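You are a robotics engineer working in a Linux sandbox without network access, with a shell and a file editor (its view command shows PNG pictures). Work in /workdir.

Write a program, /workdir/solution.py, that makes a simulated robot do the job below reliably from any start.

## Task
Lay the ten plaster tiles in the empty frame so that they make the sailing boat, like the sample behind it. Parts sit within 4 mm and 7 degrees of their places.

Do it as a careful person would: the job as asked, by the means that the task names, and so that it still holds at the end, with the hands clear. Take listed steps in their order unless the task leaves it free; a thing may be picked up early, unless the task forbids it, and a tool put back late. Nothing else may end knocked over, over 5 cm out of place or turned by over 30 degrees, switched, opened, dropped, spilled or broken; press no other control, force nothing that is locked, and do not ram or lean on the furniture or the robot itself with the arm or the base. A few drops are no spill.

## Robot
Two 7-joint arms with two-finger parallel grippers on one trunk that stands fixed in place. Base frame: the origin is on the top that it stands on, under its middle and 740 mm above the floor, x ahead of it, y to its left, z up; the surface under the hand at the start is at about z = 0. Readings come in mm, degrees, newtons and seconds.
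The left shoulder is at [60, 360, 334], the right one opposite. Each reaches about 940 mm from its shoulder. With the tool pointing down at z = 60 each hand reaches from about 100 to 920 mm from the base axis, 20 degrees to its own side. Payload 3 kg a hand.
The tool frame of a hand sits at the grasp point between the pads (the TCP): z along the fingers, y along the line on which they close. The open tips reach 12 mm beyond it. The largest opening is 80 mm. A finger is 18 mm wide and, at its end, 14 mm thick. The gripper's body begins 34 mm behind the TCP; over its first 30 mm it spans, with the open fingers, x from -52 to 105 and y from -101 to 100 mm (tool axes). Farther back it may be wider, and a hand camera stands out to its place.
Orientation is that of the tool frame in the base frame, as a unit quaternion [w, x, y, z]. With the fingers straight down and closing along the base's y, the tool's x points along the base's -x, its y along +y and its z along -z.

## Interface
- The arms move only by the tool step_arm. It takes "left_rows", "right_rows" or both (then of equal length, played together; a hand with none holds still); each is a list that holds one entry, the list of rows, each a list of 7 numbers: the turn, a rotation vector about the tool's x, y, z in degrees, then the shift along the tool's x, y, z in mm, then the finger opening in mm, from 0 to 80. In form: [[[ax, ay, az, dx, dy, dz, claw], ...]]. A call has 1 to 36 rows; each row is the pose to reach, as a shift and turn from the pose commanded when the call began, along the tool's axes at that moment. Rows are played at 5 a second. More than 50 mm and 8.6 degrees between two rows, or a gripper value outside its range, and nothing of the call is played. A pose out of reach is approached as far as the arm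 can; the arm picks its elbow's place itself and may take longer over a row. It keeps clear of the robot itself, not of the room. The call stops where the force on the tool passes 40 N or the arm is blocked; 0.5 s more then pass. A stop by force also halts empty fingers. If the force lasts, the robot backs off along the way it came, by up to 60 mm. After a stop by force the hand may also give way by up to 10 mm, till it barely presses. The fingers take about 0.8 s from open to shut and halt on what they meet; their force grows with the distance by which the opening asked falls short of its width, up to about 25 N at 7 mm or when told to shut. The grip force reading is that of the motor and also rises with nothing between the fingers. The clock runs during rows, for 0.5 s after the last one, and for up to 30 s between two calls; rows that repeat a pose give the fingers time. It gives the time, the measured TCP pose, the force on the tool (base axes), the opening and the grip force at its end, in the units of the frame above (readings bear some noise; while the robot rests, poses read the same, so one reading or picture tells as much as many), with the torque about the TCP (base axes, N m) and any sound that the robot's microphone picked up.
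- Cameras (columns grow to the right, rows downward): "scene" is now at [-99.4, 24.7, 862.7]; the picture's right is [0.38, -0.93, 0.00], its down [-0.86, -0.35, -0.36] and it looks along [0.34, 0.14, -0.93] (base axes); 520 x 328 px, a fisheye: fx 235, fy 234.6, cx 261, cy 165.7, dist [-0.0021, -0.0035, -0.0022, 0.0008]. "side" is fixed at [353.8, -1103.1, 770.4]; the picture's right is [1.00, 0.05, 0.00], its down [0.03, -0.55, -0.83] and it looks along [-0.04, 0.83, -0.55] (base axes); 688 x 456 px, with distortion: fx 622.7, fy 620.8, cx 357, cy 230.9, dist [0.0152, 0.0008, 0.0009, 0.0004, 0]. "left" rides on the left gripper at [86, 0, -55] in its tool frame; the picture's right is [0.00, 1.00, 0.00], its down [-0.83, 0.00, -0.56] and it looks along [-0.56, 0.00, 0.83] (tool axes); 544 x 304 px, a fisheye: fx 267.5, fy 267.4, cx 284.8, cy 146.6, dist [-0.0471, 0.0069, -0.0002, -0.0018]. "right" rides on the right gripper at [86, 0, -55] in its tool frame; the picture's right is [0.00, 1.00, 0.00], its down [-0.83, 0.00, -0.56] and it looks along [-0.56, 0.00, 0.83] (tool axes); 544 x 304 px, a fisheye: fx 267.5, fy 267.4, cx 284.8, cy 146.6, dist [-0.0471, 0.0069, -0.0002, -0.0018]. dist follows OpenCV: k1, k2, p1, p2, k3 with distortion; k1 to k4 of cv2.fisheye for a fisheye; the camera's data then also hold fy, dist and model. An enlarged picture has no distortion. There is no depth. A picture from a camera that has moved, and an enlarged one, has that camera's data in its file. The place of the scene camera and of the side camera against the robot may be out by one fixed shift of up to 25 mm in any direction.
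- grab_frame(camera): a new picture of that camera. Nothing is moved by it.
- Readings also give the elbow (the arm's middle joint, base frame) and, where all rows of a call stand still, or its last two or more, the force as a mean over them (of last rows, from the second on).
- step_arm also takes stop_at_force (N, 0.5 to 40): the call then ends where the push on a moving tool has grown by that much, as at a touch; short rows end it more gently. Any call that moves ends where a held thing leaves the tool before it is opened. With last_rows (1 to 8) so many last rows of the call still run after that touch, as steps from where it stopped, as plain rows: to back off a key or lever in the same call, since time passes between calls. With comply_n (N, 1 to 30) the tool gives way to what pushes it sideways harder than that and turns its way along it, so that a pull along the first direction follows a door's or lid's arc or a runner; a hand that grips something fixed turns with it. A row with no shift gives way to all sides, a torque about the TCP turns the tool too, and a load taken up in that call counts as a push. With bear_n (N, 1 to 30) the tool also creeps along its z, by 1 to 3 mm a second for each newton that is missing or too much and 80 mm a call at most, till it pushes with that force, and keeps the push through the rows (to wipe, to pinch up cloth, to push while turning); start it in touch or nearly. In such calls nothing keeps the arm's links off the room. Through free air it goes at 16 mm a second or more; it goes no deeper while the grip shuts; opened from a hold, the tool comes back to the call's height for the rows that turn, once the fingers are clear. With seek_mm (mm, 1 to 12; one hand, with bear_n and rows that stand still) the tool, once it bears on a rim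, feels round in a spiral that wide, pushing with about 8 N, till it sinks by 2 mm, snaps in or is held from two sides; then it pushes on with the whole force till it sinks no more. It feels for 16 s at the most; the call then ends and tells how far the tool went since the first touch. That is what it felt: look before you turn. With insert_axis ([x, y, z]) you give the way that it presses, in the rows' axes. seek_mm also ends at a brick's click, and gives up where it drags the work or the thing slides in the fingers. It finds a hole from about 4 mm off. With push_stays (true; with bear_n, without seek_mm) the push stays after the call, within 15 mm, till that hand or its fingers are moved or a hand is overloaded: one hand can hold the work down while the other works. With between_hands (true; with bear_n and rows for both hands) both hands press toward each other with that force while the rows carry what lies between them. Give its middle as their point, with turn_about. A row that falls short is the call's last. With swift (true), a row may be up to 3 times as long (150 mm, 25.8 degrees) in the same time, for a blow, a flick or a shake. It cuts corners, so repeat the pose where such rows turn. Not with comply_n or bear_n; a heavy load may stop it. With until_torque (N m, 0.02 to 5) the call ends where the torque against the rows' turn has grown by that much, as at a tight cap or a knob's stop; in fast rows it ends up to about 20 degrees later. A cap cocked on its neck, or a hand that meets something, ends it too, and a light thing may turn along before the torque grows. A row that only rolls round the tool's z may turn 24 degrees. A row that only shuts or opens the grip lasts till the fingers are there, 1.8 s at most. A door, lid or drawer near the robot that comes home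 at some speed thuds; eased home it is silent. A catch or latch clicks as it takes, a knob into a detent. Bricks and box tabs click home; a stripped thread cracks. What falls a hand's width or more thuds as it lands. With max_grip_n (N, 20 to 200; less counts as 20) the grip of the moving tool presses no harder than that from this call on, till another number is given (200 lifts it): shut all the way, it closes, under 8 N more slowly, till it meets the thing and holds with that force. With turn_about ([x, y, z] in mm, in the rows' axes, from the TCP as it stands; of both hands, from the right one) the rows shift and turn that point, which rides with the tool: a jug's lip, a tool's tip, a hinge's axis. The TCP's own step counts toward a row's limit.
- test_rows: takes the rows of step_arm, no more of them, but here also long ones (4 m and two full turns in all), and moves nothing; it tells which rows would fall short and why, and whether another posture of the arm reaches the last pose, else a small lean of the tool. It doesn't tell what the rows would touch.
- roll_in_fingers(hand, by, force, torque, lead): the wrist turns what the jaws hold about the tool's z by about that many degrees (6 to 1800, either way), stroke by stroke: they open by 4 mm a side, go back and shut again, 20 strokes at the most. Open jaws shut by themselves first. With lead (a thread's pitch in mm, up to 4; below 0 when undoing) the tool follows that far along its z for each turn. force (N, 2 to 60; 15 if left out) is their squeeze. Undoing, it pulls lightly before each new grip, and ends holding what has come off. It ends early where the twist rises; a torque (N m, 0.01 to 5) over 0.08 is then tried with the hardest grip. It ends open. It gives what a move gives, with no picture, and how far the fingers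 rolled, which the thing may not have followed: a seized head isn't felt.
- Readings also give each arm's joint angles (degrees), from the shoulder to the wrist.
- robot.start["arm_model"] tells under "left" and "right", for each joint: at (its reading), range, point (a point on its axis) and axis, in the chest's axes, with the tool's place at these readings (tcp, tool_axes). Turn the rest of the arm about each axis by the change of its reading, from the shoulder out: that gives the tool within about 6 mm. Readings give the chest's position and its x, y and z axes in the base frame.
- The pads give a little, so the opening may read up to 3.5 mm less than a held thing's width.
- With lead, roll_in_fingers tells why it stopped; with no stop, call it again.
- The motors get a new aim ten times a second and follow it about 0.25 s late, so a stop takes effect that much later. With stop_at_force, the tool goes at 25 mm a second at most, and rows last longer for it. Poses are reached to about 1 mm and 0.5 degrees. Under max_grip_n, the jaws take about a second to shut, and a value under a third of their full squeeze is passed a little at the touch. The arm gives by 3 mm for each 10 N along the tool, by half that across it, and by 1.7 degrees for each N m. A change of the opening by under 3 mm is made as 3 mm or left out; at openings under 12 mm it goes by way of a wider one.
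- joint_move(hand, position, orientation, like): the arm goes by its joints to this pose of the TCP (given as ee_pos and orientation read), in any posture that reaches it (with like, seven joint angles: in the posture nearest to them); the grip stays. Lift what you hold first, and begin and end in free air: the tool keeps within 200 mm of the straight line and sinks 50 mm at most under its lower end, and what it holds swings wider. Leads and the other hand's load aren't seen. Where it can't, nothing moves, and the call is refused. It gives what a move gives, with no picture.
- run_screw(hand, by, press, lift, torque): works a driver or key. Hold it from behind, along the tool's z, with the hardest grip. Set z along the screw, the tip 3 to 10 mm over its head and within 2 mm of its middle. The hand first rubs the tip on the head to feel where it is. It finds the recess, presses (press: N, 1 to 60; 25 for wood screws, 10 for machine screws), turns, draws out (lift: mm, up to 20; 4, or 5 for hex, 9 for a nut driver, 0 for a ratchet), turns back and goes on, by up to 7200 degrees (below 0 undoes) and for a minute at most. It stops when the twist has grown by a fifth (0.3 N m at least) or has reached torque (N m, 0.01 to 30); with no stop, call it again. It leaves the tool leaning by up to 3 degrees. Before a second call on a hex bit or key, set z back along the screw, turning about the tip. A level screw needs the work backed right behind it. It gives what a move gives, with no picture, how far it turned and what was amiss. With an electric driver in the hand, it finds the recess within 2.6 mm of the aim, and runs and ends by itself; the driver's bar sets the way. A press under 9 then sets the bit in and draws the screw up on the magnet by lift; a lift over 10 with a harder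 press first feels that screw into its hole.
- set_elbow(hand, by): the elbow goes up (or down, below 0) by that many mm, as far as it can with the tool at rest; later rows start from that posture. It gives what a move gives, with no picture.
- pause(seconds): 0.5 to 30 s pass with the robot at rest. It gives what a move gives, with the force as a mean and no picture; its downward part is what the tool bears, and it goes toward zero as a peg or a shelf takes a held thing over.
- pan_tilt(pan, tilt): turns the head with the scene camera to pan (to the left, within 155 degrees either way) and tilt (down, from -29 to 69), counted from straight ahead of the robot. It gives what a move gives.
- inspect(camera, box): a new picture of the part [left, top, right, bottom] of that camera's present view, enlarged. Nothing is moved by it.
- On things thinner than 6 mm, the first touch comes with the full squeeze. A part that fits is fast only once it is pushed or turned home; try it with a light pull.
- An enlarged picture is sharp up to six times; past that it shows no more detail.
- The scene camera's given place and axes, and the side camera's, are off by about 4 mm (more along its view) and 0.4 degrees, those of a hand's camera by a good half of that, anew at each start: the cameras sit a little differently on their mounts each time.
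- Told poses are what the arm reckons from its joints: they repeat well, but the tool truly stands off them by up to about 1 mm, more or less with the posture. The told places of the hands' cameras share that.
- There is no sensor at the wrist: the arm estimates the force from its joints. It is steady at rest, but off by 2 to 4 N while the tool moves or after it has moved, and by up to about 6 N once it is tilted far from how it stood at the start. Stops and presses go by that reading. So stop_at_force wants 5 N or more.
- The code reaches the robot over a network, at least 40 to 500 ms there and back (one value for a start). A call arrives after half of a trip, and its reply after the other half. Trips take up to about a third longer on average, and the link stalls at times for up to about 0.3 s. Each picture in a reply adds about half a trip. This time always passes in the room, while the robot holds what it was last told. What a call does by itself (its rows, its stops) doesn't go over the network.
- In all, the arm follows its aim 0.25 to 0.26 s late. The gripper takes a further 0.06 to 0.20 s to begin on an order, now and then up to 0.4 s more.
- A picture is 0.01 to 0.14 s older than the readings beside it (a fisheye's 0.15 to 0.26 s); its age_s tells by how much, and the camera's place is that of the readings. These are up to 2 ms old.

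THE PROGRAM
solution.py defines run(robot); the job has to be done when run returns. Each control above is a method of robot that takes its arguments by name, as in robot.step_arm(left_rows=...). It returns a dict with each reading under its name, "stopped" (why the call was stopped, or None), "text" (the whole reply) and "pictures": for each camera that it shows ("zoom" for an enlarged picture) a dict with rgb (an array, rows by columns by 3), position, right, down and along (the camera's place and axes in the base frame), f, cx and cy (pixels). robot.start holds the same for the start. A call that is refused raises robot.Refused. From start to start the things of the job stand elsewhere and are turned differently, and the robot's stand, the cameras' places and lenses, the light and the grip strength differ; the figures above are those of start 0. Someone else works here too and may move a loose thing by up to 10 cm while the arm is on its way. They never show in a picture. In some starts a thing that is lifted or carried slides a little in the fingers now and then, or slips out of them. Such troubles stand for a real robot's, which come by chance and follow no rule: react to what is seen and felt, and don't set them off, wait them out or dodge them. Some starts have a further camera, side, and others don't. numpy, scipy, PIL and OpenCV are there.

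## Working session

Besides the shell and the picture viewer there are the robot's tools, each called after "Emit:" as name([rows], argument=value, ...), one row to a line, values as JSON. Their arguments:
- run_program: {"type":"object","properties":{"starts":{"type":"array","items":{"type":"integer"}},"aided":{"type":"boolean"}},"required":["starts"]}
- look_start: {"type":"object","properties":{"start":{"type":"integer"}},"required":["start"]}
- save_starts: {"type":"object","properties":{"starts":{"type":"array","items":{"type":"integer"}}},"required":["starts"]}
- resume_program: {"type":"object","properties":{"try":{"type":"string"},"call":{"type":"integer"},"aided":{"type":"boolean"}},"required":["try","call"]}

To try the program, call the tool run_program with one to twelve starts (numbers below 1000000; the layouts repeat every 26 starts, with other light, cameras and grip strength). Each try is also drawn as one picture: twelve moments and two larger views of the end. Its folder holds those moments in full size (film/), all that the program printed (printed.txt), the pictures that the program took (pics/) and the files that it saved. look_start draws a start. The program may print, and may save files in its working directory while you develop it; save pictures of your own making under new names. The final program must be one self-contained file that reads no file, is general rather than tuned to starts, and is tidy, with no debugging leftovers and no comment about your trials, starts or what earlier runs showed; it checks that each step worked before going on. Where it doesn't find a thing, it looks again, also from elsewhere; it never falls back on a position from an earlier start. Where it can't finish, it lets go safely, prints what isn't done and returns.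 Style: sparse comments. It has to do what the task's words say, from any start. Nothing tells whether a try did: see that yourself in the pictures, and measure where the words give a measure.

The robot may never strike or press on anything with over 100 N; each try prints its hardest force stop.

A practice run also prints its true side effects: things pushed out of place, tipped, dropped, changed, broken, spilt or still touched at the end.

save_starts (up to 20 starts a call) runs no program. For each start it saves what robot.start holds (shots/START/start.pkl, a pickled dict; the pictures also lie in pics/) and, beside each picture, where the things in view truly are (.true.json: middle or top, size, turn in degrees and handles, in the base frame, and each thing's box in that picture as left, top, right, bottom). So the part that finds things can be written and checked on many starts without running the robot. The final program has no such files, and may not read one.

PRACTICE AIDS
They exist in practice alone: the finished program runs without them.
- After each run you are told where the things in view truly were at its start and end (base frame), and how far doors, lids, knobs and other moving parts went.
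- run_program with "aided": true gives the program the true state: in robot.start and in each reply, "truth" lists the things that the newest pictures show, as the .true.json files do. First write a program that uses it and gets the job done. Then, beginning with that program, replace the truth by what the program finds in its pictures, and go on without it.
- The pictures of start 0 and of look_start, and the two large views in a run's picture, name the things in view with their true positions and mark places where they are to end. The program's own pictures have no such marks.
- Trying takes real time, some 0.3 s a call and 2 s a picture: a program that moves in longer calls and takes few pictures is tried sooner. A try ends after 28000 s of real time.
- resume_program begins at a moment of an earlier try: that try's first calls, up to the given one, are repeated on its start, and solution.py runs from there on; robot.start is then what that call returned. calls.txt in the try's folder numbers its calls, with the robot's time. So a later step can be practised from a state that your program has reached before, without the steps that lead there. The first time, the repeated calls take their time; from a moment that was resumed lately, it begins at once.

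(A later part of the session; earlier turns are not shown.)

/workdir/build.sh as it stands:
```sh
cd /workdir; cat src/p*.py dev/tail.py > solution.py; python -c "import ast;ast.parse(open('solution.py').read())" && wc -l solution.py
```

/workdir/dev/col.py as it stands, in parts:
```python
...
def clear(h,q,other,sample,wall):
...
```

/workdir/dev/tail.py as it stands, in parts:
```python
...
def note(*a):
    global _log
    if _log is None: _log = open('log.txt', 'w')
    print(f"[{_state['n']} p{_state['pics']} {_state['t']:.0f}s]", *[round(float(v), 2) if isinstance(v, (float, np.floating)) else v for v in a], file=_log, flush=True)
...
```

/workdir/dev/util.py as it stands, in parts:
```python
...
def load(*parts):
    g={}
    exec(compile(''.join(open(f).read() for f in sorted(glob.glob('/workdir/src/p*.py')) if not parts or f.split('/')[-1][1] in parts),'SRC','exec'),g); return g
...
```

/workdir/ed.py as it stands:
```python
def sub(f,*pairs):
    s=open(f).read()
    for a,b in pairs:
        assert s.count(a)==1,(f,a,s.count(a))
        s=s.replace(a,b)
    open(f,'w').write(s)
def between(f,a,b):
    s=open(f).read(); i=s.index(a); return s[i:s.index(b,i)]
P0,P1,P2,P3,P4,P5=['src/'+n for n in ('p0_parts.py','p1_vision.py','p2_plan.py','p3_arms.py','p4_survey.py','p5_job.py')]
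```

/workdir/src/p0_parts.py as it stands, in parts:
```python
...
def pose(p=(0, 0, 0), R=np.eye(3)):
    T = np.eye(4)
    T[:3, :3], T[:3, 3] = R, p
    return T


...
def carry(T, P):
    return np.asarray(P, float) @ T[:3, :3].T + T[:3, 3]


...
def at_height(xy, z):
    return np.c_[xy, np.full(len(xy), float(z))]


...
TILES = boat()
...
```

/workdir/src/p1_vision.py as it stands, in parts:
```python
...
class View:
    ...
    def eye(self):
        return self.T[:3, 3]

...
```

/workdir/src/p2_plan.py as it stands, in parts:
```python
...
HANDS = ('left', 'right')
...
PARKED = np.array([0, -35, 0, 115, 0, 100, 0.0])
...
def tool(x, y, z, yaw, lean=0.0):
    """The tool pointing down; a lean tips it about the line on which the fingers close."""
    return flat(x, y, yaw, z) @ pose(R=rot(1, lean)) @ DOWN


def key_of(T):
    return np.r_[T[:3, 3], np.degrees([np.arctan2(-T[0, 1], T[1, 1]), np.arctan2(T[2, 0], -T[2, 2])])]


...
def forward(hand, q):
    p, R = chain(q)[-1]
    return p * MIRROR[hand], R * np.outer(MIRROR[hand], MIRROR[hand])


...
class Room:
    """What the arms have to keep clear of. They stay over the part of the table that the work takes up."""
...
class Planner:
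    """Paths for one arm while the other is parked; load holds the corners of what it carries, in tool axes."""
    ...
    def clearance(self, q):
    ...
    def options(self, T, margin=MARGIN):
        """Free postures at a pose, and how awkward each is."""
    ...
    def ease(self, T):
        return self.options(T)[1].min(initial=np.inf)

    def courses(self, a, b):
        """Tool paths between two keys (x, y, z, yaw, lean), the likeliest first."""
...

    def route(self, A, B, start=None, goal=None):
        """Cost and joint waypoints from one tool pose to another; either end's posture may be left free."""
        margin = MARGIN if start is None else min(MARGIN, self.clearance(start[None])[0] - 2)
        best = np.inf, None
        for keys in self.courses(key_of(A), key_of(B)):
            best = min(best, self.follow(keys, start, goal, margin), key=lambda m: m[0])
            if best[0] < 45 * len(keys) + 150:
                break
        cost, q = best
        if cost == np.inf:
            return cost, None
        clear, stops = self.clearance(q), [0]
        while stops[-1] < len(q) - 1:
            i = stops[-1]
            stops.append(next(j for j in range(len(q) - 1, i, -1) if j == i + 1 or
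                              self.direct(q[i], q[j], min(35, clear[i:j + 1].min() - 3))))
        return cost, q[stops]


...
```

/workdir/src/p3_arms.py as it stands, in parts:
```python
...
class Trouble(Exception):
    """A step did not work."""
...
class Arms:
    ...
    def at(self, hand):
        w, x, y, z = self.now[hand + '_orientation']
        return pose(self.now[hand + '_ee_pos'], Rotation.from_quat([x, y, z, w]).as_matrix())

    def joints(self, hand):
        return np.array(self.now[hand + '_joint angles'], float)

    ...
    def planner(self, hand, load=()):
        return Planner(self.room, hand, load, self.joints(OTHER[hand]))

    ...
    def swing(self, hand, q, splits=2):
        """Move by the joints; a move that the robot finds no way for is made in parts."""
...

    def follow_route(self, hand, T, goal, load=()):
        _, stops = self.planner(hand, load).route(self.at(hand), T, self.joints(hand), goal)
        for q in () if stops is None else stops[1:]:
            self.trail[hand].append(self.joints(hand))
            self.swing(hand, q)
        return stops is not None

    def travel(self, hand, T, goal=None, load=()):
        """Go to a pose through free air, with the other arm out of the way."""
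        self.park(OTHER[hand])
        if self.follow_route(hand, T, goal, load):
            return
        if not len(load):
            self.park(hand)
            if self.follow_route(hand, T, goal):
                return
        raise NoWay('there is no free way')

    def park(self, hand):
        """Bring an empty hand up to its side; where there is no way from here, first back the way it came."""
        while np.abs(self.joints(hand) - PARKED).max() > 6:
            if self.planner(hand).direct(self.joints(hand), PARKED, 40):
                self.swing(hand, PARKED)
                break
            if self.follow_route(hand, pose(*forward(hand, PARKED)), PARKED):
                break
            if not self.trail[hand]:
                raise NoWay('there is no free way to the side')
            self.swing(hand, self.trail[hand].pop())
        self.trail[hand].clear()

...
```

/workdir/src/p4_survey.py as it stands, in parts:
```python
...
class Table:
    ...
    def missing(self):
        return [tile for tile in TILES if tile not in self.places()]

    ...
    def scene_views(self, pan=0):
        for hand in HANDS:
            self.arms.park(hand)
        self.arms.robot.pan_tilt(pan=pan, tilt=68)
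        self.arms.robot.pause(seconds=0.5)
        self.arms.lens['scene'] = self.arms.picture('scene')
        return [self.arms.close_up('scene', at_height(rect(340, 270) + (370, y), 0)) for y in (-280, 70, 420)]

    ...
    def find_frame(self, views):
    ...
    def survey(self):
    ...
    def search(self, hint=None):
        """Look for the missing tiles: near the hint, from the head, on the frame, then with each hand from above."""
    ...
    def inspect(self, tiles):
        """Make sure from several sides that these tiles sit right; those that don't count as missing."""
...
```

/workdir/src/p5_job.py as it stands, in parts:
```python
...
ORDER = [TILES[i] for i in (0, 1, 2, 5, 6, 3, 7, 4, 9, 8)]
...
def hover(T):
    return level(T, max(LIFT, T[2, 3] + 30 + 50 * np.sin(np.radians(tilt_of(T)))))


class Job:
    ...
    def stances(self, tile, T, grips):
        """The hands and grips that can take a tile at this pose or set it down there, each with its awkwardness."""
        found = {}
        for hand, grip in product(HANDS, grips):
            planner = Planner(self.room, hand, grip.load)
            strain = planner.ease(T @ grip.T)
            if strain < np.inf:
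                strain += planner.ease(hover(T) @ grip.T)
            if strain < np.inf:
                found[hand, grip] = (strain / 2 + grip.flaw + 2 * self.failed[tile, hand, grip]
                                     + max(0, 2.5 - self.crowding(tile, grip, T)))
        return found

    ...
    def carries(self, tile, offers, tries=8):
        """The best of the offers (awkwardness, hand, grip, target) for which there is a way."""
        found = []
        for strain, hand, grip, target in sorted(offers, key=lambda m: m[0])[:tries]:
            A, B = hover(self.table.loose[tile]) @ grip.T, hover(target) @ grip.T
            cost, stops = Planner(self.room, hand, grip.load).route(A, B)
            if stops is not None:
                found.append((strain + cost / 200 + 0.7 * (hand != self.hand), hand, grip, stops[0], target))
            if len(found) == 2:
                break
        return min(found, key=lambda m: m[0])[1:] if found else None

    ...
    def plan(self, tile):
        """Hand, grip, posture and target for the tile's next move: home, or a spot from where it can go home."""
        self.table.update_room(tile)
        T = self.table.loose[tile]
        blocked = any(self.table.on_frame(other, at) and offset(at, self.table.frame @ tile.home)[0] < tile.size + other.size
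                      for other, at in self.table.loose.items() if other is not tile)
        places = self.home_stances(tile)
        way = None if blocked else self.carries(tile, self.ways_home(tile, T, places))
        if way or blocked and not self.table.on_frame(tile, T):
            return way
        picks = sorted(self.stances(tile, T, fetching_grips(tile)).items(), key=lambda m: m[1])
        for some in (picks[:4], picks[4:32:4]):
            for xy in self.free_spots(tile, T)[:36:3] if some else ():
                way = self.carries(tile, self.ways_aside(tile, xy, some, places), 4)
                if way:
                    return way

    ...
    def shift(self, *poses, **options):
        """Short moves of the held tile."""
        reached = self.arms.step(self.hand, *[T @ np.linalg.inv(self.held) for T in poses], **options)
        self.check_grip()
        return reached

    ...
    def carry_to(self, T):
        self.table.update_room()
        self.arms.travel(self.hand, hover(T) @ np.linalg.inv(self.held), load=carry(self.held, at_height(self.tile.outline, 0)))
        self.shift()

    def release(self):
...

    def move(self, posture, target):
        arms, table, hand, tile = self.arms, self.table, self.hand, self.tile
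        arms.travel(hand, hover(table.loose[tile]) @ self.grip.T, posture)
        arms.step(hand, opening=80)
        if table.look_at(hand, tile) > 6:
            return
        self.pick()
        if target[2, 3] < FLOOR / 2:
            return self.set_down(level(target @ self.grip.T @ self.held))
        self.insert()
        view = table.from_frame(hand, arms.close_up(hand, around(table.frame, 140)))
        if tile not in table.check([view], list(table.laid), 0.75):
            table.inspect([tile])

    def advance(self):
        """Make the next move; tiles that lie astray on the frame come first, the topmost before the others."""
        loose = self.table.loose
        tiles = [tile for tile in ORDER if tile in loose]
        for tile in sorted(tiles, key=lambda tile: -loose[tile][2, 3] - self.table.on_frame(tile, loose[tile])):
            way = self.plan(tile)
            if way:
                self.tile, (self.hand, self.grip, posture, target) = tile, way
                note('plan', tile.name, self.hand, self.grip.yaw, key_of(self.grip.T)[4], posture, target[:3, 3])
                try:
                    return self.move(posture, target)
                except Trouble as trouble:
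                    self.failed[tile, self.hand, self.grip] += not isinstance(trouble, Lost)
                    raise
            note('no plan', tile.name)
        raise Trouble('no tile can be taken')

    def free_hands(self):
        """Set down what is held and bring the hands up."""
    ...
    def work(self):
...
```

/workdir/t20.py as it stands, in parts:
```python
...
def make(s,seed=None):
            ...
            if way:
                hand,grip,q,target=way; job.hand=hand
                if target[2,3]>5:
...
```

```bash
cd /workdir; python - <<'E'
from ed import *
sub(P3,
("""        for q in () if stops is None else stops[1:]:
            self.trail[hand].append(self.joints(hand))
            self.swing(hand, q)
        return stops is not None
""","""        if stops is not None:
            self.swing_along(hand, stops)
        return stops is not None
"""),
("""    def follow_route(self, hand,""","""    def swing_along(self, hand, stops):
        for q in stops[1:]:
            self.trail[hand].append(self.joints(hand))
            self.swing(hand, q)

    def follow_route(self, hand,"""),
("""    def park(self, hand):""","""    def enter(self, hand, way_out):
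        \"\"\"Bring an empty hand to the start of a route; if need be, by that route backwards.\"\"\"
        try:
            self.travel(hand, pose(*forward(hand, way_out[0])), way_out[0])
        except NoWay:
            self.travel(hand, pose(*forward(hand, way_out[-1])), way_out[-1])
            self.swing_along(hand, way_out[::-1])

    def park(self, hand):"""))
sub(P5,
("""            strain = planner.ease(T @ grip.T)
""","""            strain = planner.ease(T @ grip.T) if self.failed[tile, hand, grip] < 2 else np.inf
"""),
("hand, grip, stops[0], target))","hand, grip, stops, target))"),
("Hand, grip, posture and target","Hand, grip, route and target"),
("""    def move(self, posture, target):""","""    def move(self, route, target):"""),
("        arms.travel(hand, hover(table.loose[tile]) @ self.grip.T, posture)\n","        arms.enter(hand, route)\n"),
("(self.hand, self.grip, posture, target) = tile, way","(self.hand, self.grip, route, target) = tile, way"),
("key_of(self.grip.T)[4], posture, target","key_of(self.grip.T)[4], route[0], target"),
("return self.move(posture, target)","return self.move(route, target)"),
("""        raise Trouble('no tile can be taken')""","""        self.failed.clear()
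        raise Trouble('no tile can be taken')"""),
("""        self.arms.travel(self.hand, hover(T) @ np.linalg.inv(self.held), load=carry(self.held, at_height(self.tile.outline, 0)))
        self.shift()
""","""        load = carry(self.held, at_height(self.tile.outline, 0))
        try:
            self.arms.travel(self.hand, hover(T) @ np.linalg.inv(self.held), load=load)
        finally:
            self.shift(rest=2)
"""),
)
sub('t20.py',("hand,grip,q,target=way;","hand,grip,q,target=way; stops=q; q=q[0];"),
("            if way:\n","            if way:\n                pl=Planner(job.room,way[0]); H=pose(*forward(way[0],PARKED)); ok=[pl.route(H,pose(*forward(way[0],way[2][k])),PARKED,way[2][k])[1] is not None for k in (0,-1)]\n                if not all(ok): out.append(f'  APPROACH {TILES.index(tile)} {ok} {way[2][0].round()}')\n"))
E
sed -n '/def work/,$p' src/p5_job.py | head -5; (python t20.py 0 2 4 6 8 10 12 14 16 18 20 22 24 > o1 & python t20.py 1 3 5 7 9 11 13 15 17 19 21 23 25 > o2; wait); cat o1 o2 | grep -E 'left \[|APPROACH|NO PLAN' | grep -v flawed | cut -c1-130
```

```text
    def work(self):
        table, setbacks, lost = self.table, 0, None
        surveyed = False
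        while setbacks < 8:
            try:
0 left [] moves 11 13s
2 left [] moves 11 14s
4 left [] moves 12 13s
  APPROACH 5 [True, False] [ 70.  25.   6. 127.  -5.  28. -38.]
6 left [] moves 10 8s
8 left [] moves 12 13s
  APPROACH 2 [False, True] [ -57.   15.   70.  162.  -49.   19. -196.]
10 left [] moves 11 11s
  APPROACH 2 [False, True] [ 86.  18. -80. 166.  59.  21. -88.]
12 left [] moves 10 7s
14 left [] moves 11 10s
16 left [] moves 11 11s
18 left [] moves 12 13s
20 left [] moves 13 16s
  APPROACH 4 [True, False] [ -24.   43.   73.  160.  -24.   34. -106.]
22 left [] moves 12 16s
  APPROACH 0 [False, False] [  75.   21.  -80.  165.   63.   23. -158.]
24 left [] moves 11 11s
1 left [] moves 11 13s
  APPROACH 5 [True, False] [ 69.  34.   9. 110.  -9.  36. -42.]
3 left [] moves 12 13s
5 left [] moves 13 13s
7 left [] moves 13 19s
9 left [] moves 14 20s
11 left [] moves 13 14s
13 left [] moves 13 15s
15 left [] moves 12 13s
17 left [] moves 11 11s
  APPROACH 2 [False, True] [123.  21. -83. 167.  65.  23.  82.]
  APPROACH 3 [False, True] [ 92.  22. -82. 167.  66.  24. -32.]
19 left [] moves 13 14s
21 left [] moves 11 8s
23 left [] moves 10 9s
25 left [] moves 10 6s
```

```bash
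cd /workdir; cat > t32.py <<'E'
from t20 import *
cases=[]
for s in (22,8,10,17,4,20,1):
    job=make(s); tb=job.table
    while tb.loose:
        for tile in [t for t in ORDER if t in tb.loose]:
            way=job.plan(tile)
            if way:
                hand,grip,stops,target=way; job.hand=hand; pl=Planner(job.room,hand); H=pose(*forward(hand,PARKED))
                for k in (0,-1):
                    q=stops[k]; G=pose(*forward(hand,q))
                    if pl.route(H,G,PARKED,q)[1] is None:
                        print(s,hand,k,q.round(),key_of(G).round(),pl.clearance(q[None]).round(),'direct min clear',pl.clearance(np.linspace(PARKED,q,40)).min().round())
                        cases.append((hand,q,list(job.room.solids),list(job.room.low),job.room.limit))
                        for keys in pl.courses(key_of(H),key_of(G)):
                            n=[len(pl.options(tool(*k))[0]) for k in keys]; print('     ',len(keys),(keys[-1,3]-keys[0,3]).round(),min(n),np.argmin(n))
                if target[2,3]>5: del tb.loose[tile]; tb.laid[tile]=tile.home
                else: tb.loose[tile]=target
                break
pickle.dump(cases,open('cases.pkl','wb'))
E
python t32.py | cut -c1-150 | awk '/^ /{printf "%s;",$0;next}{print "";print}' | sed 's/  */ /g'
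```

```text
22 left 0 [ 75. 21. -80. 165. 63. 23. -158.] [352. 476. 79. -93. -0.] [57.] direct min clear 57.0
 25 -93.0 31 22; 25 -93.0 28 22; 25 -93.0 30 22; 25 -93.0 34 22; 35 267.0 31 23; 36 267.0 28 31; 36 267.0 27 17; 37 267.0 31 23;
22 left -1 [130. 18. -80. 166. 59. 21. -20.] [322. 189. 79. -12. -0.] [52.] direct min clear 52.0
 23 -12.0 12 19; 23 -12.0 11 19; 23 -12.0 12 20; 24 -12.0 17 20; 43 348.0 17 36; 43 348.0 12 37; 43 348.0 12 36; 44 348.0 10 36;
8 right 0 [ -57. 15. 70. 162. -49. 19. -196.] [ 372. -214. 79. -104. -0.] [48.] direct min clear 48.0
 25 -104.0 30 19; 26 -104.0 32 20; 26 -104.0 33 19; 26 -104.0 32 21; 35 256.0 51 29; 35 256.0 52 29; 36 256.0 52 29; 36 256.0 53 31;
10 right 0 [ 86. 18. -80. 166. 59. 21. -88.] [ 371. -411. 79. 38. -0.] [54.] direct min clear 54.0
 22 38.0 46 19; 23 38.0 38 20; 23 38.0 40 20; 23 38.0 38 20; 40 -322.0 34 34; 40 -322.0 43 20; 41 -322.0 38 36; 41 -322.0 35 36;
17 right 0 [123. 21. -83. 167. 65. 23. 82.] [ 341. -246. 79. -104. 0.] [44.] direct min clear 44.0
 26 -104.0 11 22; 25 -104.0 9 20; 27 -104.0 11 23; 28 -104.0 24 27; 36 256.0 0 29; 38 256.0 24 37; 35 256.0 0 28; 35 256.0 0 28;
17 left 0 [ 92. 22. -82. 167. 66. 24. -32.] [361. 403. 79. 21. 0.] [47.] direct min clear 47.0
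 22 21.0 24 20; 22 21.0 22 20; 23 21.0 24 21; 23 21.0 20 20; 41 -339.0 15 24; 42 -339.0 16 26; 42 -339.0 13 25; 44 -339.0 18 24;
4 left -1 [ -42. 8. 75. 167. -36. 14. -188.] [299. 139. 79. 104. -0.] [45.] direct min clear 45.0
 27 104.0 21 22; 27 104.0 16 22; 27 104.0 16 21; 29 104.0 11 22; 35 -256.0 13 29; 36 -256.0 15 29; 37 -256.0 26 9; 38 -256.0 0 30;
20 right -1 [-32. 42. 59. 153. -6. -8. -70.] [400. -39. 82. 92. -37.] [49.] direct min clear 47.0
 28 92.0 66 26; 29 92.0 65 26; 29 92.0 66 26; 30 92.0 66 29; 39 -268.0 38 10; 39 -268.0 38 11; 39 -268.0 38 10; 40 -268.0 35 12;
1 left -1 [ -46. 25. 73. 159. -63. 28. -194.] [320. 125. 79. 80. -0.] [42.] direct min clear -42.0
 25 80.0 23 8; 26 80.0 22 9; 27 80.0 23 8; 27 80.0 23 9; 37 -280.0 21 27; 38 -280.0 21 28; 39 -280.0 23 9; 39 -280.0 17 28;
```

```bash
cd /workdir; python - <<'E'
from ed import *
sub(P3,(between(P3,"    def enter(self","    def park(self"),""),
(between(P3,"    def swing_along(","    def travel("),'''    def follow_route(self, hand, T, goal, load=()):
        planner = self.planner(hand, load)
        _, stops = planner.route(self.at(hand), T, self.joints(hand), goal)
        if stops is None and goal is not None and not len(load):
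            stops = planner.sweep(self.joints(hand), goal)
        for q in () if stops is None else stops[1:]:
            self.trail[hand].append(self.joints(hand))
            self.swing(hand, q)
        return stops is not None

'''))
sub(P2,("""    def route(self, A, B,""",'''    def sweep(self, a, b):
        """Waypoints that take an empty hand between two postures however it tips on the way, or None."""
        floor = min(70, *forward(self.hand, np.array([a, b]))[0][:, 2]) - 3
        for up, early in product((1, 2, 0, 3), (0, -0.5, 0.5)):
            via = (a + b) / 2 + up * np.array([0, -10, 0, -8, 0, 10, 0]) + early * (b - a) * np.eye(7)[6]
            q = np.vstack([np.linspace(a, via, 31)[:-1], np.linspace(via, b, 31)])
            clear, (p, R) = self.clearance(q), forward(self.hand, q)
            if clear.min() > min(30, clear[0] - 2, clear[-1] - 2) and p[:, 2].min() > floor and R[:, 2, 2].max() < -0.6:
                return q[::15]

    def route(self, A, B,'''))
sub(P5,("hand, grip, stops, target))","hand, grip, stops[0], target))"),
("Hand, grip, route and target","Hand, grip, posture and target"),
("""    def move(self, route, target):""","""    def move(self, posture, target):"""),
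("        arms.enter(hand, route)\n","        arms.travel(hand, hover(table.loose[tile]) @ self.grip.T, posture)\n"),
("(self.hand, self.grip, route, target) = tile, way","(self.hand, self.grip, posture, target) = tile, way"),
("key_of(self.grip.T)[4], route[0], target","key_of(self.grip.T)[4], posture, target"),
("return self.move(route, target)","return self.move(posture, target)"))
sub('t20.py',("hand,grip,q,target=way; stops=q; q=q[0];","hand,grip,q,target=way;"),
("ok=[pl.route(H,pose(*forward(way[0],way[2][k])),PARKED,way[2][k])[1] is not None for k in (0,-1)]","ok=[pl.route(H,pose(*forward(way[0],way[2])),PARKED,way[2])[1] is not None or pl.sweep(PARKED,way[2]) is not None]"),("{way[2][0].round()}","{way[2].round()}"))
E
cat > t33.py <<'E'
from t20 import *
for hand,q,solids,low,limit in pickle.load(open('cases.pkl','rb')):
    room=Room(); room.solids,room.low,room.limit=solids,low,limit; pl=Planner(room,hand); w=pl.sweep(PARKED,q)
    print(hand,q.round(),None if w is None else (forward(hand,w)[0].round().tolist(),pl.clearance(w).round()))
E
python t33.py
```

```text
left [  75.   21.  -80.  165.   63.   23. -158.] ([[398.0, 360.0, 581.0], [467.0, 322.0, 478.0], [506.0, 285.0, 366.0], [465.0, 322.0, 149.0], [352.0, 476.0, 79.0]], array([59., 59., 59., 59., 57.]))
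left [130.  18. -80. 166.  59.  21. -20.] ([[398.0, 360.0, 581.0], [447.0, 232.0, 481.0], [427.0, 95.0, 370.0], [346.0, 68.0, 153.0], [322.0, 189.0, 79.0]], array([59., 59., 59., 59., 52.]))
right [ -57.   15.   70.  162.  -49.   19. -196.] ([[398.0, -360.0, 581.0], [469.0, -371.0, 493.0], [518.0, -380.0, 393.0], [494.0, -341.0, 178.0], [372.0, -214.0, 79.0]], array([59., 59., 59., 59., 48.]))
right [ 86.  18. -80. 166.  59.  21. -88.] ([[398.0, -360.0, 581.0], [465.0, -306.0, 482.0], [499.0, -248.0, 372.0], [459.0, -265.0, 155.0], [371.0, -411.0, 79.0]], array([59., 59., 59., 59., 54.]))
right [123.  21. -83. 167.  65.  23.  82.] ([[398.0, -360.0, 581.0], [450.0, -242.0, 475.0], [439.0, -118.0, 359.0], [368.0, -108.0, 143.0], [341.0, -246.0, 79.0]], array([59., 59., 59., 59., 44.]))
left [ 92.  22. -82. 167.  66.  24. -32.] ([[398.0, 360.0, 581.0], [462.0, 293.0, 474.0], [489.0, 224.0, 358.0], [441.0, 245.0, 141.0], [361.0, 403.0, 79.0]], array([59., 59., 59., 59., 47.]))
left [ -42.    8.   75.  167.  -36.   14. -188.] ([[398.0, 360.0, 581.0], [464.0, 324.0, 492.0], [504.0, 286.0, 388.0], [459.0, 231.0, 178.0], [299.0, 139.0, 79.0]], array([59., 59., 59., 59., 45.]))
right [-32.  42.  59. 153.  -6.  -8. -70.] ([[398.0, -360.0, 581.0], [512.0, -306.0, 467.0], [572.0, -244.0, 334.0], [521.0, -153.0, 126.0], [400.0, -39.0, 82.0]], array([59., 59., 39., 59., 49.]))
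left [ -46.   25.   73.  159.  -63.   28. -194.] None
```

```bash
cd /workdir; python - <<'E'
from ed import *
sub(P2,("""        for up, early in product((1, 2, 0, 3), (0, -0.5, 0.5)):
            via = (a + b) / 2 + up * np.array([0, -10, 0, -8, 0, 10, 0]) + early * (b - a) * np.eye(7)[6]
""","""        for aside, up, early in product((0, -25, 25), (1, 2, 0, 3), (0, -0.5, 0.5)):
            via = (a + b) / 2 + (aside, -10 * up, 0, -8 * up, 0, 10 * up, early * (b - a)[6])
"""))
s=open(P5).read(); s=s[:s.index("    def work(self):")]
s+='''    def work(self):
        """Move tiles until all are seen to sit right; tells whether that came about."""
        table, troubles, lost, surveyed = self.table, Counter(), None, False
        for _ in range(60):
            try:
                self.free_hands()
                if not surveyed:
                    table.survey()
                    surveyed = True
                if lost and lost.place is None:
                    table.find_frame(table.scene_views())
                if table.missing() and (lost or not table.loose or not self.tile):
                    table.search(lost and lost.place)
                lost = None
                if table.loose:
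                    self.advance()
                elif table.missing():
                    raise Trouble('a tile is not in sight')
                else:
                    table.inspect(TILES)
                    return True
            except Exception as trouble:
                note('TROUBLE', trouble, '' if isinstance(trouble, Trouble) else _tb.format_exc())
                print(f'Setback: {trouble}.')
                lost = trouble if isinstance(trouble, Lost) else lost
                troubles[str(trouble)] += 1
                if troubles[str(trouble)] == 8:
                    break
        return False

    def finish(self):
        for _ in range(3):
            try:
                self.free_hands()
                for hand in HANDS:
                    self.arms.park(hand)
                return
            except Exception as trouble:
                print(f'The hands are not yet back at the sides: {trouble}.')


def run(robot):
    job = Job(robot)
    done = job.work()
    job.finish()
    left = [tile.name for tile in TILES if tile not in job.table.laid]
    print('All ten tiles are laid.' if done else 'Not laid: ' + ', '.join(left) + '.' if left else 'The last check is not done.')
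'''
open(P5,'w').write(s)
E
python t33.py | tail -1; sh build.sh
```

```text
left [ -46.   25.   73.  159.  -63.   28. -194.] None
1624 solution.py
```

Emit:
run_program(starts=[88,92,78,79,80,93,94,95])

```text
start 88: the program ran to its end; ended at 557 s after 439 calls; force stops 0; side effects: none; picture: runs/026_start88/film.png
truly, at the start (base frame, mm): plaque frame middle [239.0, -75.0, 12.0], turned 180.0 degrees; sea tile middle [391.0, 294.0, 12.0], turned 63.0 degrees; sea tile middle [454.0, -304.0, 12.0], turned 68.0 degrees; wave tile middle [371.0, -414.0, 12.0], turned -94.0 degrees; wave tile middle [244.0, 272.0, 12.0], turned -176.0 degrees; hull tile middle [168.0, -258.0, 12.0], turned 98.0 degrees; sail tile middle [271.0, -224.0, 12.0], turned 70.0 degrees; sail tile middle [435.0, 12.0, 12.0], turned -104.0 degrees; sky tile middle [241.0, -403.0, 12.0], turned -37.0 degrees; sky tile middle [514.0, 135.0, 12.0], turned -100.0 degrees; sky tile middle [302.0, 120.0, 12.0], turned -13.0 degrees; sample plaque middle [588.0, -127.0, 93.0], turned -100.0 degrees; art brush middle [703.0, -525.0, 125.0], turned 5.0 degrees; art brush middle [710.0, -535.0, 126.0], turned 8.0 degrees; art brush middle [695.0, -558.0, 126.0], turned -72.0 degrees; art brush middle [705.0, -552.0, 126.0], turned -41.0 degrees
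truly, at the end (base frame, mm): plaque frame middle [239.0, -74.0, 12.0], turned 180.0 degrees; sea tile middle [281.0, -25.0, 26.0], turned 180.0 degrees; sea tile middle [203.0, -26.0, 26.0], turned 180.0 degrees; wave tile middle [300.0, -50.0, 26.0], turned 179.0 degrees; wave tile middle [178.0, -53.0, 26.0], turned 180.0 degrees; hull tile middle [238.0, -51.0, 26.0], turned 180.0 degrees; sail tile middle [263.0, -98.0, 26.0], turned 180.0 degrees; sail tile middle [208.0, -98.0, 26.0], turned -179.0 degrees; sky tile middle [295.0, -85.0, 26.0], turned 180.0 degrees; sky tile middle [278.0, -120.0, 26.0], turned 179.0 degrees; sky tile middle [191.0, -102.0, 26.0], turned 180.0 degrees
Setback: a tile does not sit right.
All ten tiles are laid.

start 92: the program ran to its end; ended at 457 s after 325 calls; force stops 0; side effects: none; picture: runs/026_start92/film.png
truly, at the start (base frame, mm): plaque frame middle [289.0, 57.0, 12.0], turned 168.0 degrees; sea tile middle [356.0, 378.0, 12.0], turned 98.0 degrees; sea tile middle [429.0, -181.0, 12.0], turned -94.0 degrees; wave tile middle [401.0, -306.0, 12.0], turned 109.0 degrees; wave tile middle [230.0, 344.0, 12.0], turned 88.0 degrees; hull tile middle [186.0, -186.0, 12.0], turned 107.0 degrees; sail tile middle [330.0, -148.0, 12.0], turned -8.0 degrees; sail tile middle [475.0, 188.0, 12.0], turned -166.0 degrees; sky tile middle [226.0, -322.0, 12.0], turned -158.0 degrees; sky tile middle [510.0, 292.0, 12.0], turned -107.0 degrees; sky tile middle [177.0, 239.0, 12.0], turned -4.0 degrees; art brush middle [703.0, -375.0, 125.0], turned 5.0 degrees; art brush middle [710.0, -386.0, 126.0], turned 8.0 degrees; art brush middle [695.0, -409.0, 126.0], turned -72.0 degrees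; art brush middle [705.0, -403.0, 126.0], turned -41.0 degrees; sample plaque middle [550.0, -25.0, 93.0], turned -104.0 degrees
truly, at the end (base frame, mm): plaque frame middle [288.0, 57.0, 12.0], turned 168.0 degrees; sea tile middle [339.0, 97.0, 26.0], turned 168.0 degrees; sea tile middle [264.0, 111.0, 26.0], turned 168.0 degrees; wave tile middle [353.0, 68.0, 26.0], turned 168.0 degrees; wave tile middle [232.0, 90.0, 26.0], turned 168.0 degrees; hull tile middle [292.0, 78.0, 26.0], turned 168.0 degrees; sail tile middle [306.0, 28.0, 26.0], turned 168.0 degrees; sail tile middle [250.0, 39.0, 26.0], turned 168.0 degrees; sky tile middle [341.0, 35.0, 26.0], turned 168.0 degrees; sky tile middle [318.0, 4.0, 26.0], turned 169.0 degrees; sky tile middle [236.0, 38.0, 26.0], turned 168.0 degrees
All ten tiles are laid.

start 78: the program ran to its end; ended at 488 s after 367 calls; force stops 0; side effects: none; picture: runs/026_start78/film.png
truly, at the start (base frame, mm): plaque frame middle [257.0, -16.0, 12.0], turned -104.0 degrees; sea tile middle [339.0, 313.0, 12.0], turned 108.0 degrees; sea tile middle [449.0, -249.0, 12.0], turned -77.0 degrees; wave tile middle [374.0, -351.0, 12.0], turned -26.0 degrees; wave tile middle [88.0, 202.0, 12.0], turned -25.0 degrees; hull tile middle [239.0, -244.0, 12.0], turned 85.0 degrees; sail tile middle [341.0, -221.0, 12.0], turned 167.0 degrees; sail tile middle [396.0, 190.0, 12.0], turned -76.0 degrees; sky tile middle [250.0, -362.0, 12.0], turned -50.0 degrees; sky tile middle [496.0, 193.0, 12.0], turned -51.0 degrees; sky tile middle [261.0, 186.0, 12.0], turned -12.0 degrees; art brush middle [703.0, -475.0, 125.0], turned 5.0 degrees; art brush middle [695.0, -508.0, 126.0],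 turned -72.0 degrees; art brush middle [710.0, -485.0, 126.0], turned 8.0 degrees; art brush middle [705.0, -502.0, 126.0], turned -41.0 degrees; sample plaque middle [521.0, -29.0, 93.0], turned -86.0 degrees
truly, at the end (base frame, mm): plaque frame middle [257.0, -16.0, 12.0], turned -103.0 degrees; sea tile middle [218.0, 34.0, 26.0], turned -103.0 degrees; sea tile middle [202.0, -40.0, 26.0], turned -104.0 degrees; wave tile middle [247.0, 50.0, 26.0], turned -103.0 degrees; wave tile middle [224.0, -71.0, 26.0], turned -104.0 degrees; hull tile middle [236.0, -10.0, 26.0], turned -103.0 degrees; sail tile middle [287.0, 1.0, 26.0], turned -103.0 degrees; sail tile middle [274.0, -54.0, 26.0], turned -104.0 degrees; sky tile middle [280.0, 36.0, 26.0], turned -103.0 degrees; sky tile middle [311.0, 12.0, 26.0], turned -103.0 degrees; sky tile middle [275.0, -68.0, 26.0], turned -104.0 degrees
All ten tiles are laid.

start 79: the program ran to its end; ended at 451 s after 368 calls; force stops 0; side effects: none; picture: runs/026_start79/film.png
truly, at the start (base frame, mm): plaque frame middle [297.0, 67.0, 12.0], turned -100.0 degrees; sea tile middle [344.0, 409.0, 12.0], turned -84.0 degrees; sea tile middle [467.0, -140.0, 12.0], turned 92.0 degrees; wave tile middle [423.0, -232.0, 12.0], turned 142.0 degrees; wave tile middle [223.0, 402.0, 12.0], turned -27.0 degrees; hull tile middle [191.0, -132.0, 12.0], turned 116.0 degrees; sail tile middle [357.0, -108.0, 12.0], turned 47.0 degrees; sail tile middle [347.0, 291.0, 12.0], turned -145.0 degrees; sky tile middle [192.0, -247.0, 12.0], turned 54.0 degrees; sky tile middle [484.0, 365.0, 12.0], turned -102.0 degrees; sky tile middle [197.0, 234.0, 12.0], turned 178.0 degrees; art brush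 middle [703.0, -375.0, 125.0], turned 5.0 degrees; art brush middle [710.0, -385.0, 126.0], turned 8.0 degrees; sample plaque middle [548.0, 168.0, 93.0], turned -62.0 degrees; art brush middle [705.0, -402.0, 126.0], turned -41.0 degrees; art brush middle [695.0, -408.0, 126.0], turned -72.0 degrees
truly, at the end (base frame, mm): plaque frame middle [297.0, 67.0, 12.0], turned -100.0 degrees; sea tile middle [255.0, 116.0, 26.0], turned -100.0 degrees; sea tile middle [243.0, 40.0, 26.0], turned -100.0 degrees; wave tile middle [284.0, 132.0, 26.0], turned -100.0 degrees; wave tile middle [266.0, 10.0, 26.0], turned -100.0 degrees; hull tile middle [275.0, 71.0, 26.0], turned -100.0 degrees; sail tile middle [326.0, 85.0, 26.0], turned -100.0 degrees; sail tile middle [316.0, 30.0, 26.0], turned -100.0 degrees; sky tile middle [316.0, 120.0, 26.0], turned -100.0 degrees; sky tile middle [348.0, 98.0, 26.0], turned -100.0 degrees; sky tile middle [317.0, 16.0, 26.0], turned -100.0 degrees
All ten tiles are laid.

start 80: the program ran to its end; ended at 972 s after 686 calls; force stops 4, the hardest at 49 N; side effects: none; picture: runs/026_start80/film.png
truly, at the start (base frame, mm): plaque frame middle [250.0, -32.0, 12.0], turned -15.0 degrees; sea tile middle [333.0, 288.0, 12.0], turned 70.0 degrees; sea tile middle [483.0, -264.0, 12.0], turned 122.0 degrees; wave tile middle [336.0, -346.0, 12.0], turned 149.0 degrees; wave tile middle [216.0, 278.0, 12.0], turned -105.0 degrees; hull tile middle [148.0, -229.0, 12.0], turned 106.0 degrees; sail tile middle [378.0, -218.0, 12.0], turned -2.0 degrees; sail tile middle [506.0, 94.0, 12.0], turned -144.0 degrees; sky tile middle [231.0, -258.0, 12.0], turned -55.0 degrees; sky tile middle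 [524.0, 297.0, 12.0], turned -116.0 degrees; sky tile middle [169.0, 141.0, 12.0], turned 0.0 degrees; art brush middle [703.0, -475.0, 125.0], turned 5.0 degrees; art brush middle [710.0, -485.0, 126.0], turned 8.0 degrees; art brush middle [695.0, -508.0, 126.0], turned -72.0 degrees; art brush middle [705.0, -502.0, 126.0], turned -41.0 degrees; tall glass middle [688.0, -489.0, 75.0], turned -90.0 degrees
truly, at the end (base frame, mm): plaque frame middle [250.0, -37.0, 12.0], turned -14.0 degrees; sea tile middle [200.0, -67.0, 26.0], turned 1.0 degrees; sea tile middle [274.0, -93.0, 26.0], turned -14.0 degrees; wave tile middle [226.0, 15.0, 27.0], turned -34.0 degrees; wave tile middle [216.0, 278.0, 12.0], turned -105.0 degrees; hull tile middle [148.0, -229.0, 12.0], turned 106.0 degrees; sail tile middle [378.0, -218.0, 12.0], turned -2.0 degrees; sail tile middle [506.0, 94.0, 12.0], turned -144.0 degrees; sky tile middle [198.0, -14.0, 26.0], turned -14.0 degrees; sky tile middle [477.0, 210.0, 12.0], turned -91.0 degrees; sky tile middle [169.0, 141.0, 12.0], turned 0.0 degrees
Setback: the orange-fish sea tile slipped out.
Setback: the tile is not seen in the fingers.
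Setback: the tile is not seen in the fingers.
Setback: the tile does not go in.
Setback: the tile does not go in.
Setback: the tile does not go in.
Setback: the tile does not go in.
Setback: the tile is not seen in the fingers.
Setback: the tile does not go in.
Setback: the tile does not go in.
Setback: the tile does not go in.
Setback: the tile is not seen in the fingers.
Setback: the large-cloud sky tile slipped out.
Setback: the tile does not go in.
Not laid: orange-fish sea tile, shell wave tile, star wave tile, hull tile, large-cloud sky tile, sun sky tile, heart sail tile, flower sail tile.

start 93: the program ran to its end; ended at 576 s after 456 calls; force stops 0; side effects: none; picture: runs/026_start93/film.png
truly, at the start (base frame, mm): plaque frame middle [327.0, -81.0, 12.0], turned 54.0 degrees; sea tile middle [336.0, 231.0, 12.0], turned 87.0 degrees; sea tile middle [441.0, -282.0, 12.0], turned -123.0 degrees; wave tile middle [437.0, -375.0, 12.0], turned -80.0 degrees; wave tile middle [161.0, 262.0, 12.0], turned 139.0 degrees; hull tile middle [138.0, -224.0, 12.0], turned 57.0 degrees; sail tile middle [269.0, -286.0, 12.0], turned 30.0 degrees; sail tile middle [301.0, 132.0, 12.0], turned -137.0 degrees; sky tile middle [270.0, -386.0, 12.0], turned -98.0 degrees; sky tile middle [394.0, 247.0, 12.0], turned -92.0 degrees; sky tile middle [135.0, 87.0, 12.0], turned -11.0 degrees; sample plaque middle [569.0, 46.0, 93.0], turned -68.0 degrees; art brush middle [695.0, -558.0, 126.0], turned -72.0 degrees; art brush middle [703.0, -525.0, 125.0], turned 5.0 degrees; art brush middle [705.0, -552.0, 126.0], turned -41.0 degrees; art brush middle [710.0, -535.0, 126.0], turned 8.0 degrees
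truly, at the end (base frame, mm): plaque frame middle [327.0, -80.0, 12.0], turned 54.0 degrees; sea tile middle [312.0, -18.0, 26.0], turned -126.0 degrees; sea tile middle [267.0, -81.0, 26.0], turned -126.0 degrees; wave tile middle [345.0, -17.0, 26.0], turned -126.0 degrees; wave tile middle [274.0, -119.0, 26.0], turned -126.0 degrees; hull tile middle [309.0, -69.0, 26.0], turned -126.0 degrees; sail tile middle [360.0, -78.0, 26.0], turned -127.0 degrees; sail tile middle [327.0, -123.0, 26.0], turned -126.0 degrees; sky tile middle [368.0, -42.0, 26.0], turned -126.0 degrees; sky tile middle [387.0, -75.0, 26.0], turned -126.0 degrees; sky tile middle [322.0, -136.0, 26.0], turned -126.0 degrees
Setback: the fingers did not close on the relief.
Setback: the hull tile slipped out.
Setback: a tile does not sit right.
All ten tiles are laid.

start 94: the program ran to its end; ended at 713 s after 535 calls; force stops 0; side effects: none; picture: runs/026_start94/film.png
truly, at the start (base frame, mm): plaque frame middle [264.0, -21.0, 12.0], turned -153.0 degrees; sea tile middle [402.0, 285.0, 12.0], turned 91.0 degrees; sea tile middle [515.0, -167.0, 12.0], turned -80.0 degrees; wave tile middle [473.0, -334.0, 12.0], turned 34.0 degrees; wave tile middle [108.0, 174.0, 12.0], turned 31.0 degrees; hull tile middle [216.0, -232.0, 12.0], turned 70.0 degrees; sail tile middle [364.0, -224.0, 12.0], turned 86.0 degrees; sail tile middle [320.0, 162.0, 12.0], turned -152.0 degrees; sky tile middle [279.0, -409.0, 12.0], turned 91.0 degrees; sky tile middle [471.0, 319.0, 12.0], turned -110.0 degrees; sky tile middle [222.0, 164.0, 12.0], turned 4.0 degrees; sample plaque middle [571.0, 52.0, 93.0], turned -100.0 degrees; art brush middle [703.0, -475.0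, 125.0], turned 5.0 degrees; art brush middle [695.0, -508.0, 126.0], turned -72.0 degrees; art brush middle [710.0, -485.0, 126.0], turned 8.0 degrees; art brush middle [705.0, -502.0, 126.0], turned -41.0 degrees
truly, at the end (base frame, mm): plaque frame middle [264.0, -21.0, 12.0], turned -153.0 degrees; sea tile middle [279.0, 41.0, 26.0], turned -151.0 degrees; sea tile middle [212.0, 6.0, 26.0], turned -152.0 degrees; wave tile middle [308.0, 29.0, 26.0], turned -153.0 degrees; wave tile middle [200.0, -32.0, 26.0], turned -153.0 degrees; hull tile middle [256.0, -2.0, 26.0], turned -152.0 degrees; sail tile middle [298.0, -32.0, 26.0], turned -153.0 degrees; sail tile middle [249.0, -59.0, 26.0], turned -152.0 degrees; sky tile middle [319.0, -6.0, 26.0], turned -153.0 degrees; sky tile middle [321.0, -43.0, 26.0], turned -153.0 degrees; sky tile middle [235.0, -67.0, 26.0], turned -152.0 degrees
Setback: the white-fish sea tile slipped out.
Setback: the tile is not seen in the fingers.
Setback: the small-cloud sky tile slipped out.
Setback: the tile is not seen in the fingers.
Setback: the large-cloud sky tile slipped out.
Setback: a tile does not sit right.
All ten tiles are laid.

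start 95: the program ran to its end; ended at 533 s after 369 calls; force stops 0; side effects: none; picture: runs/026_start95/film.png
truly, at the start (base frame, mm): plaque frame middle [261.0, 68.0, 12.0], turned 100.0 degrees; sea tile middle [432.0, 409.0, 12.0], turned 74.0 degrees; sea tile middle [514.0, -105.0, 12.0], turned -62.0 degrees; wave tile middle [339.0, -243.0, 12.0], turned 124.0 degrees; wave tile middle [362.0, 408.0, 12.0], turned -87.0 degrees; hull tile middle [161.0, -120.0, 12.0], turned 64.0 degrees; sail tile middle [255.0, -183.0, 12.0], turned 100.0 degrees; sail tile middle [375.0, 247.0, 12.0], turned -167.0 degrees; sky tile middle [152.0, -244.0, 12.0], turned 95.0 degrees; sky tile middle [359.0, 497.0, 12.0], turned 0.0 degrees; sky tile middle [260.0, 273.0, 12.0], turned -15.0 degrees; art brush middle [703.0, -375.0, 125.0], turned 5.0 degrees; art brush middle [710.0, -385.0, 126.0], turned 8.0 degrees; sample plaque middle [579.0, 104.0, 93.0], turned -71.0 degrees; art brush middle [705.0, -402.0, 126.0], turned -41.0 degrees; art brush middle [695.0, -408.0, 126.0], turned -72.0 degrees
truly, at the end (base frame, mm): plaque frame middle [261.0, 68.0, 12.0], turned 100.0 degrees; sea tile middle [205.0, 101.0, 26.0], turned -80.0 degrees; sea tile middle [220.0, 25.0, 26.0], turned -80.0 degrees; wave tile middle [228.0, 125.0, 26.0], turned -81.0 degrees; wave tile middle [251.0, 4.0, 26.0], turned -80.0 degrees; hull tile middle [240.0, 64.0, 26.0], turned -81.0 degrees; sail tile middle [282.0, 94.0, 26.0], turned -80.0 degrees; sail tile middle [292.0, 39.0, 26.0], turned -80.0 degrees; sky tile middle [262.0, 125.0, 26.0], turned -80.0 degrees; sky tile middle [299.0, 115.0, 26.0], turned -80.0 degrees; sky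 tile middle [298.0, 26.0, 26.0], turned -80.0 degrees
All ten tiles are laid.
```

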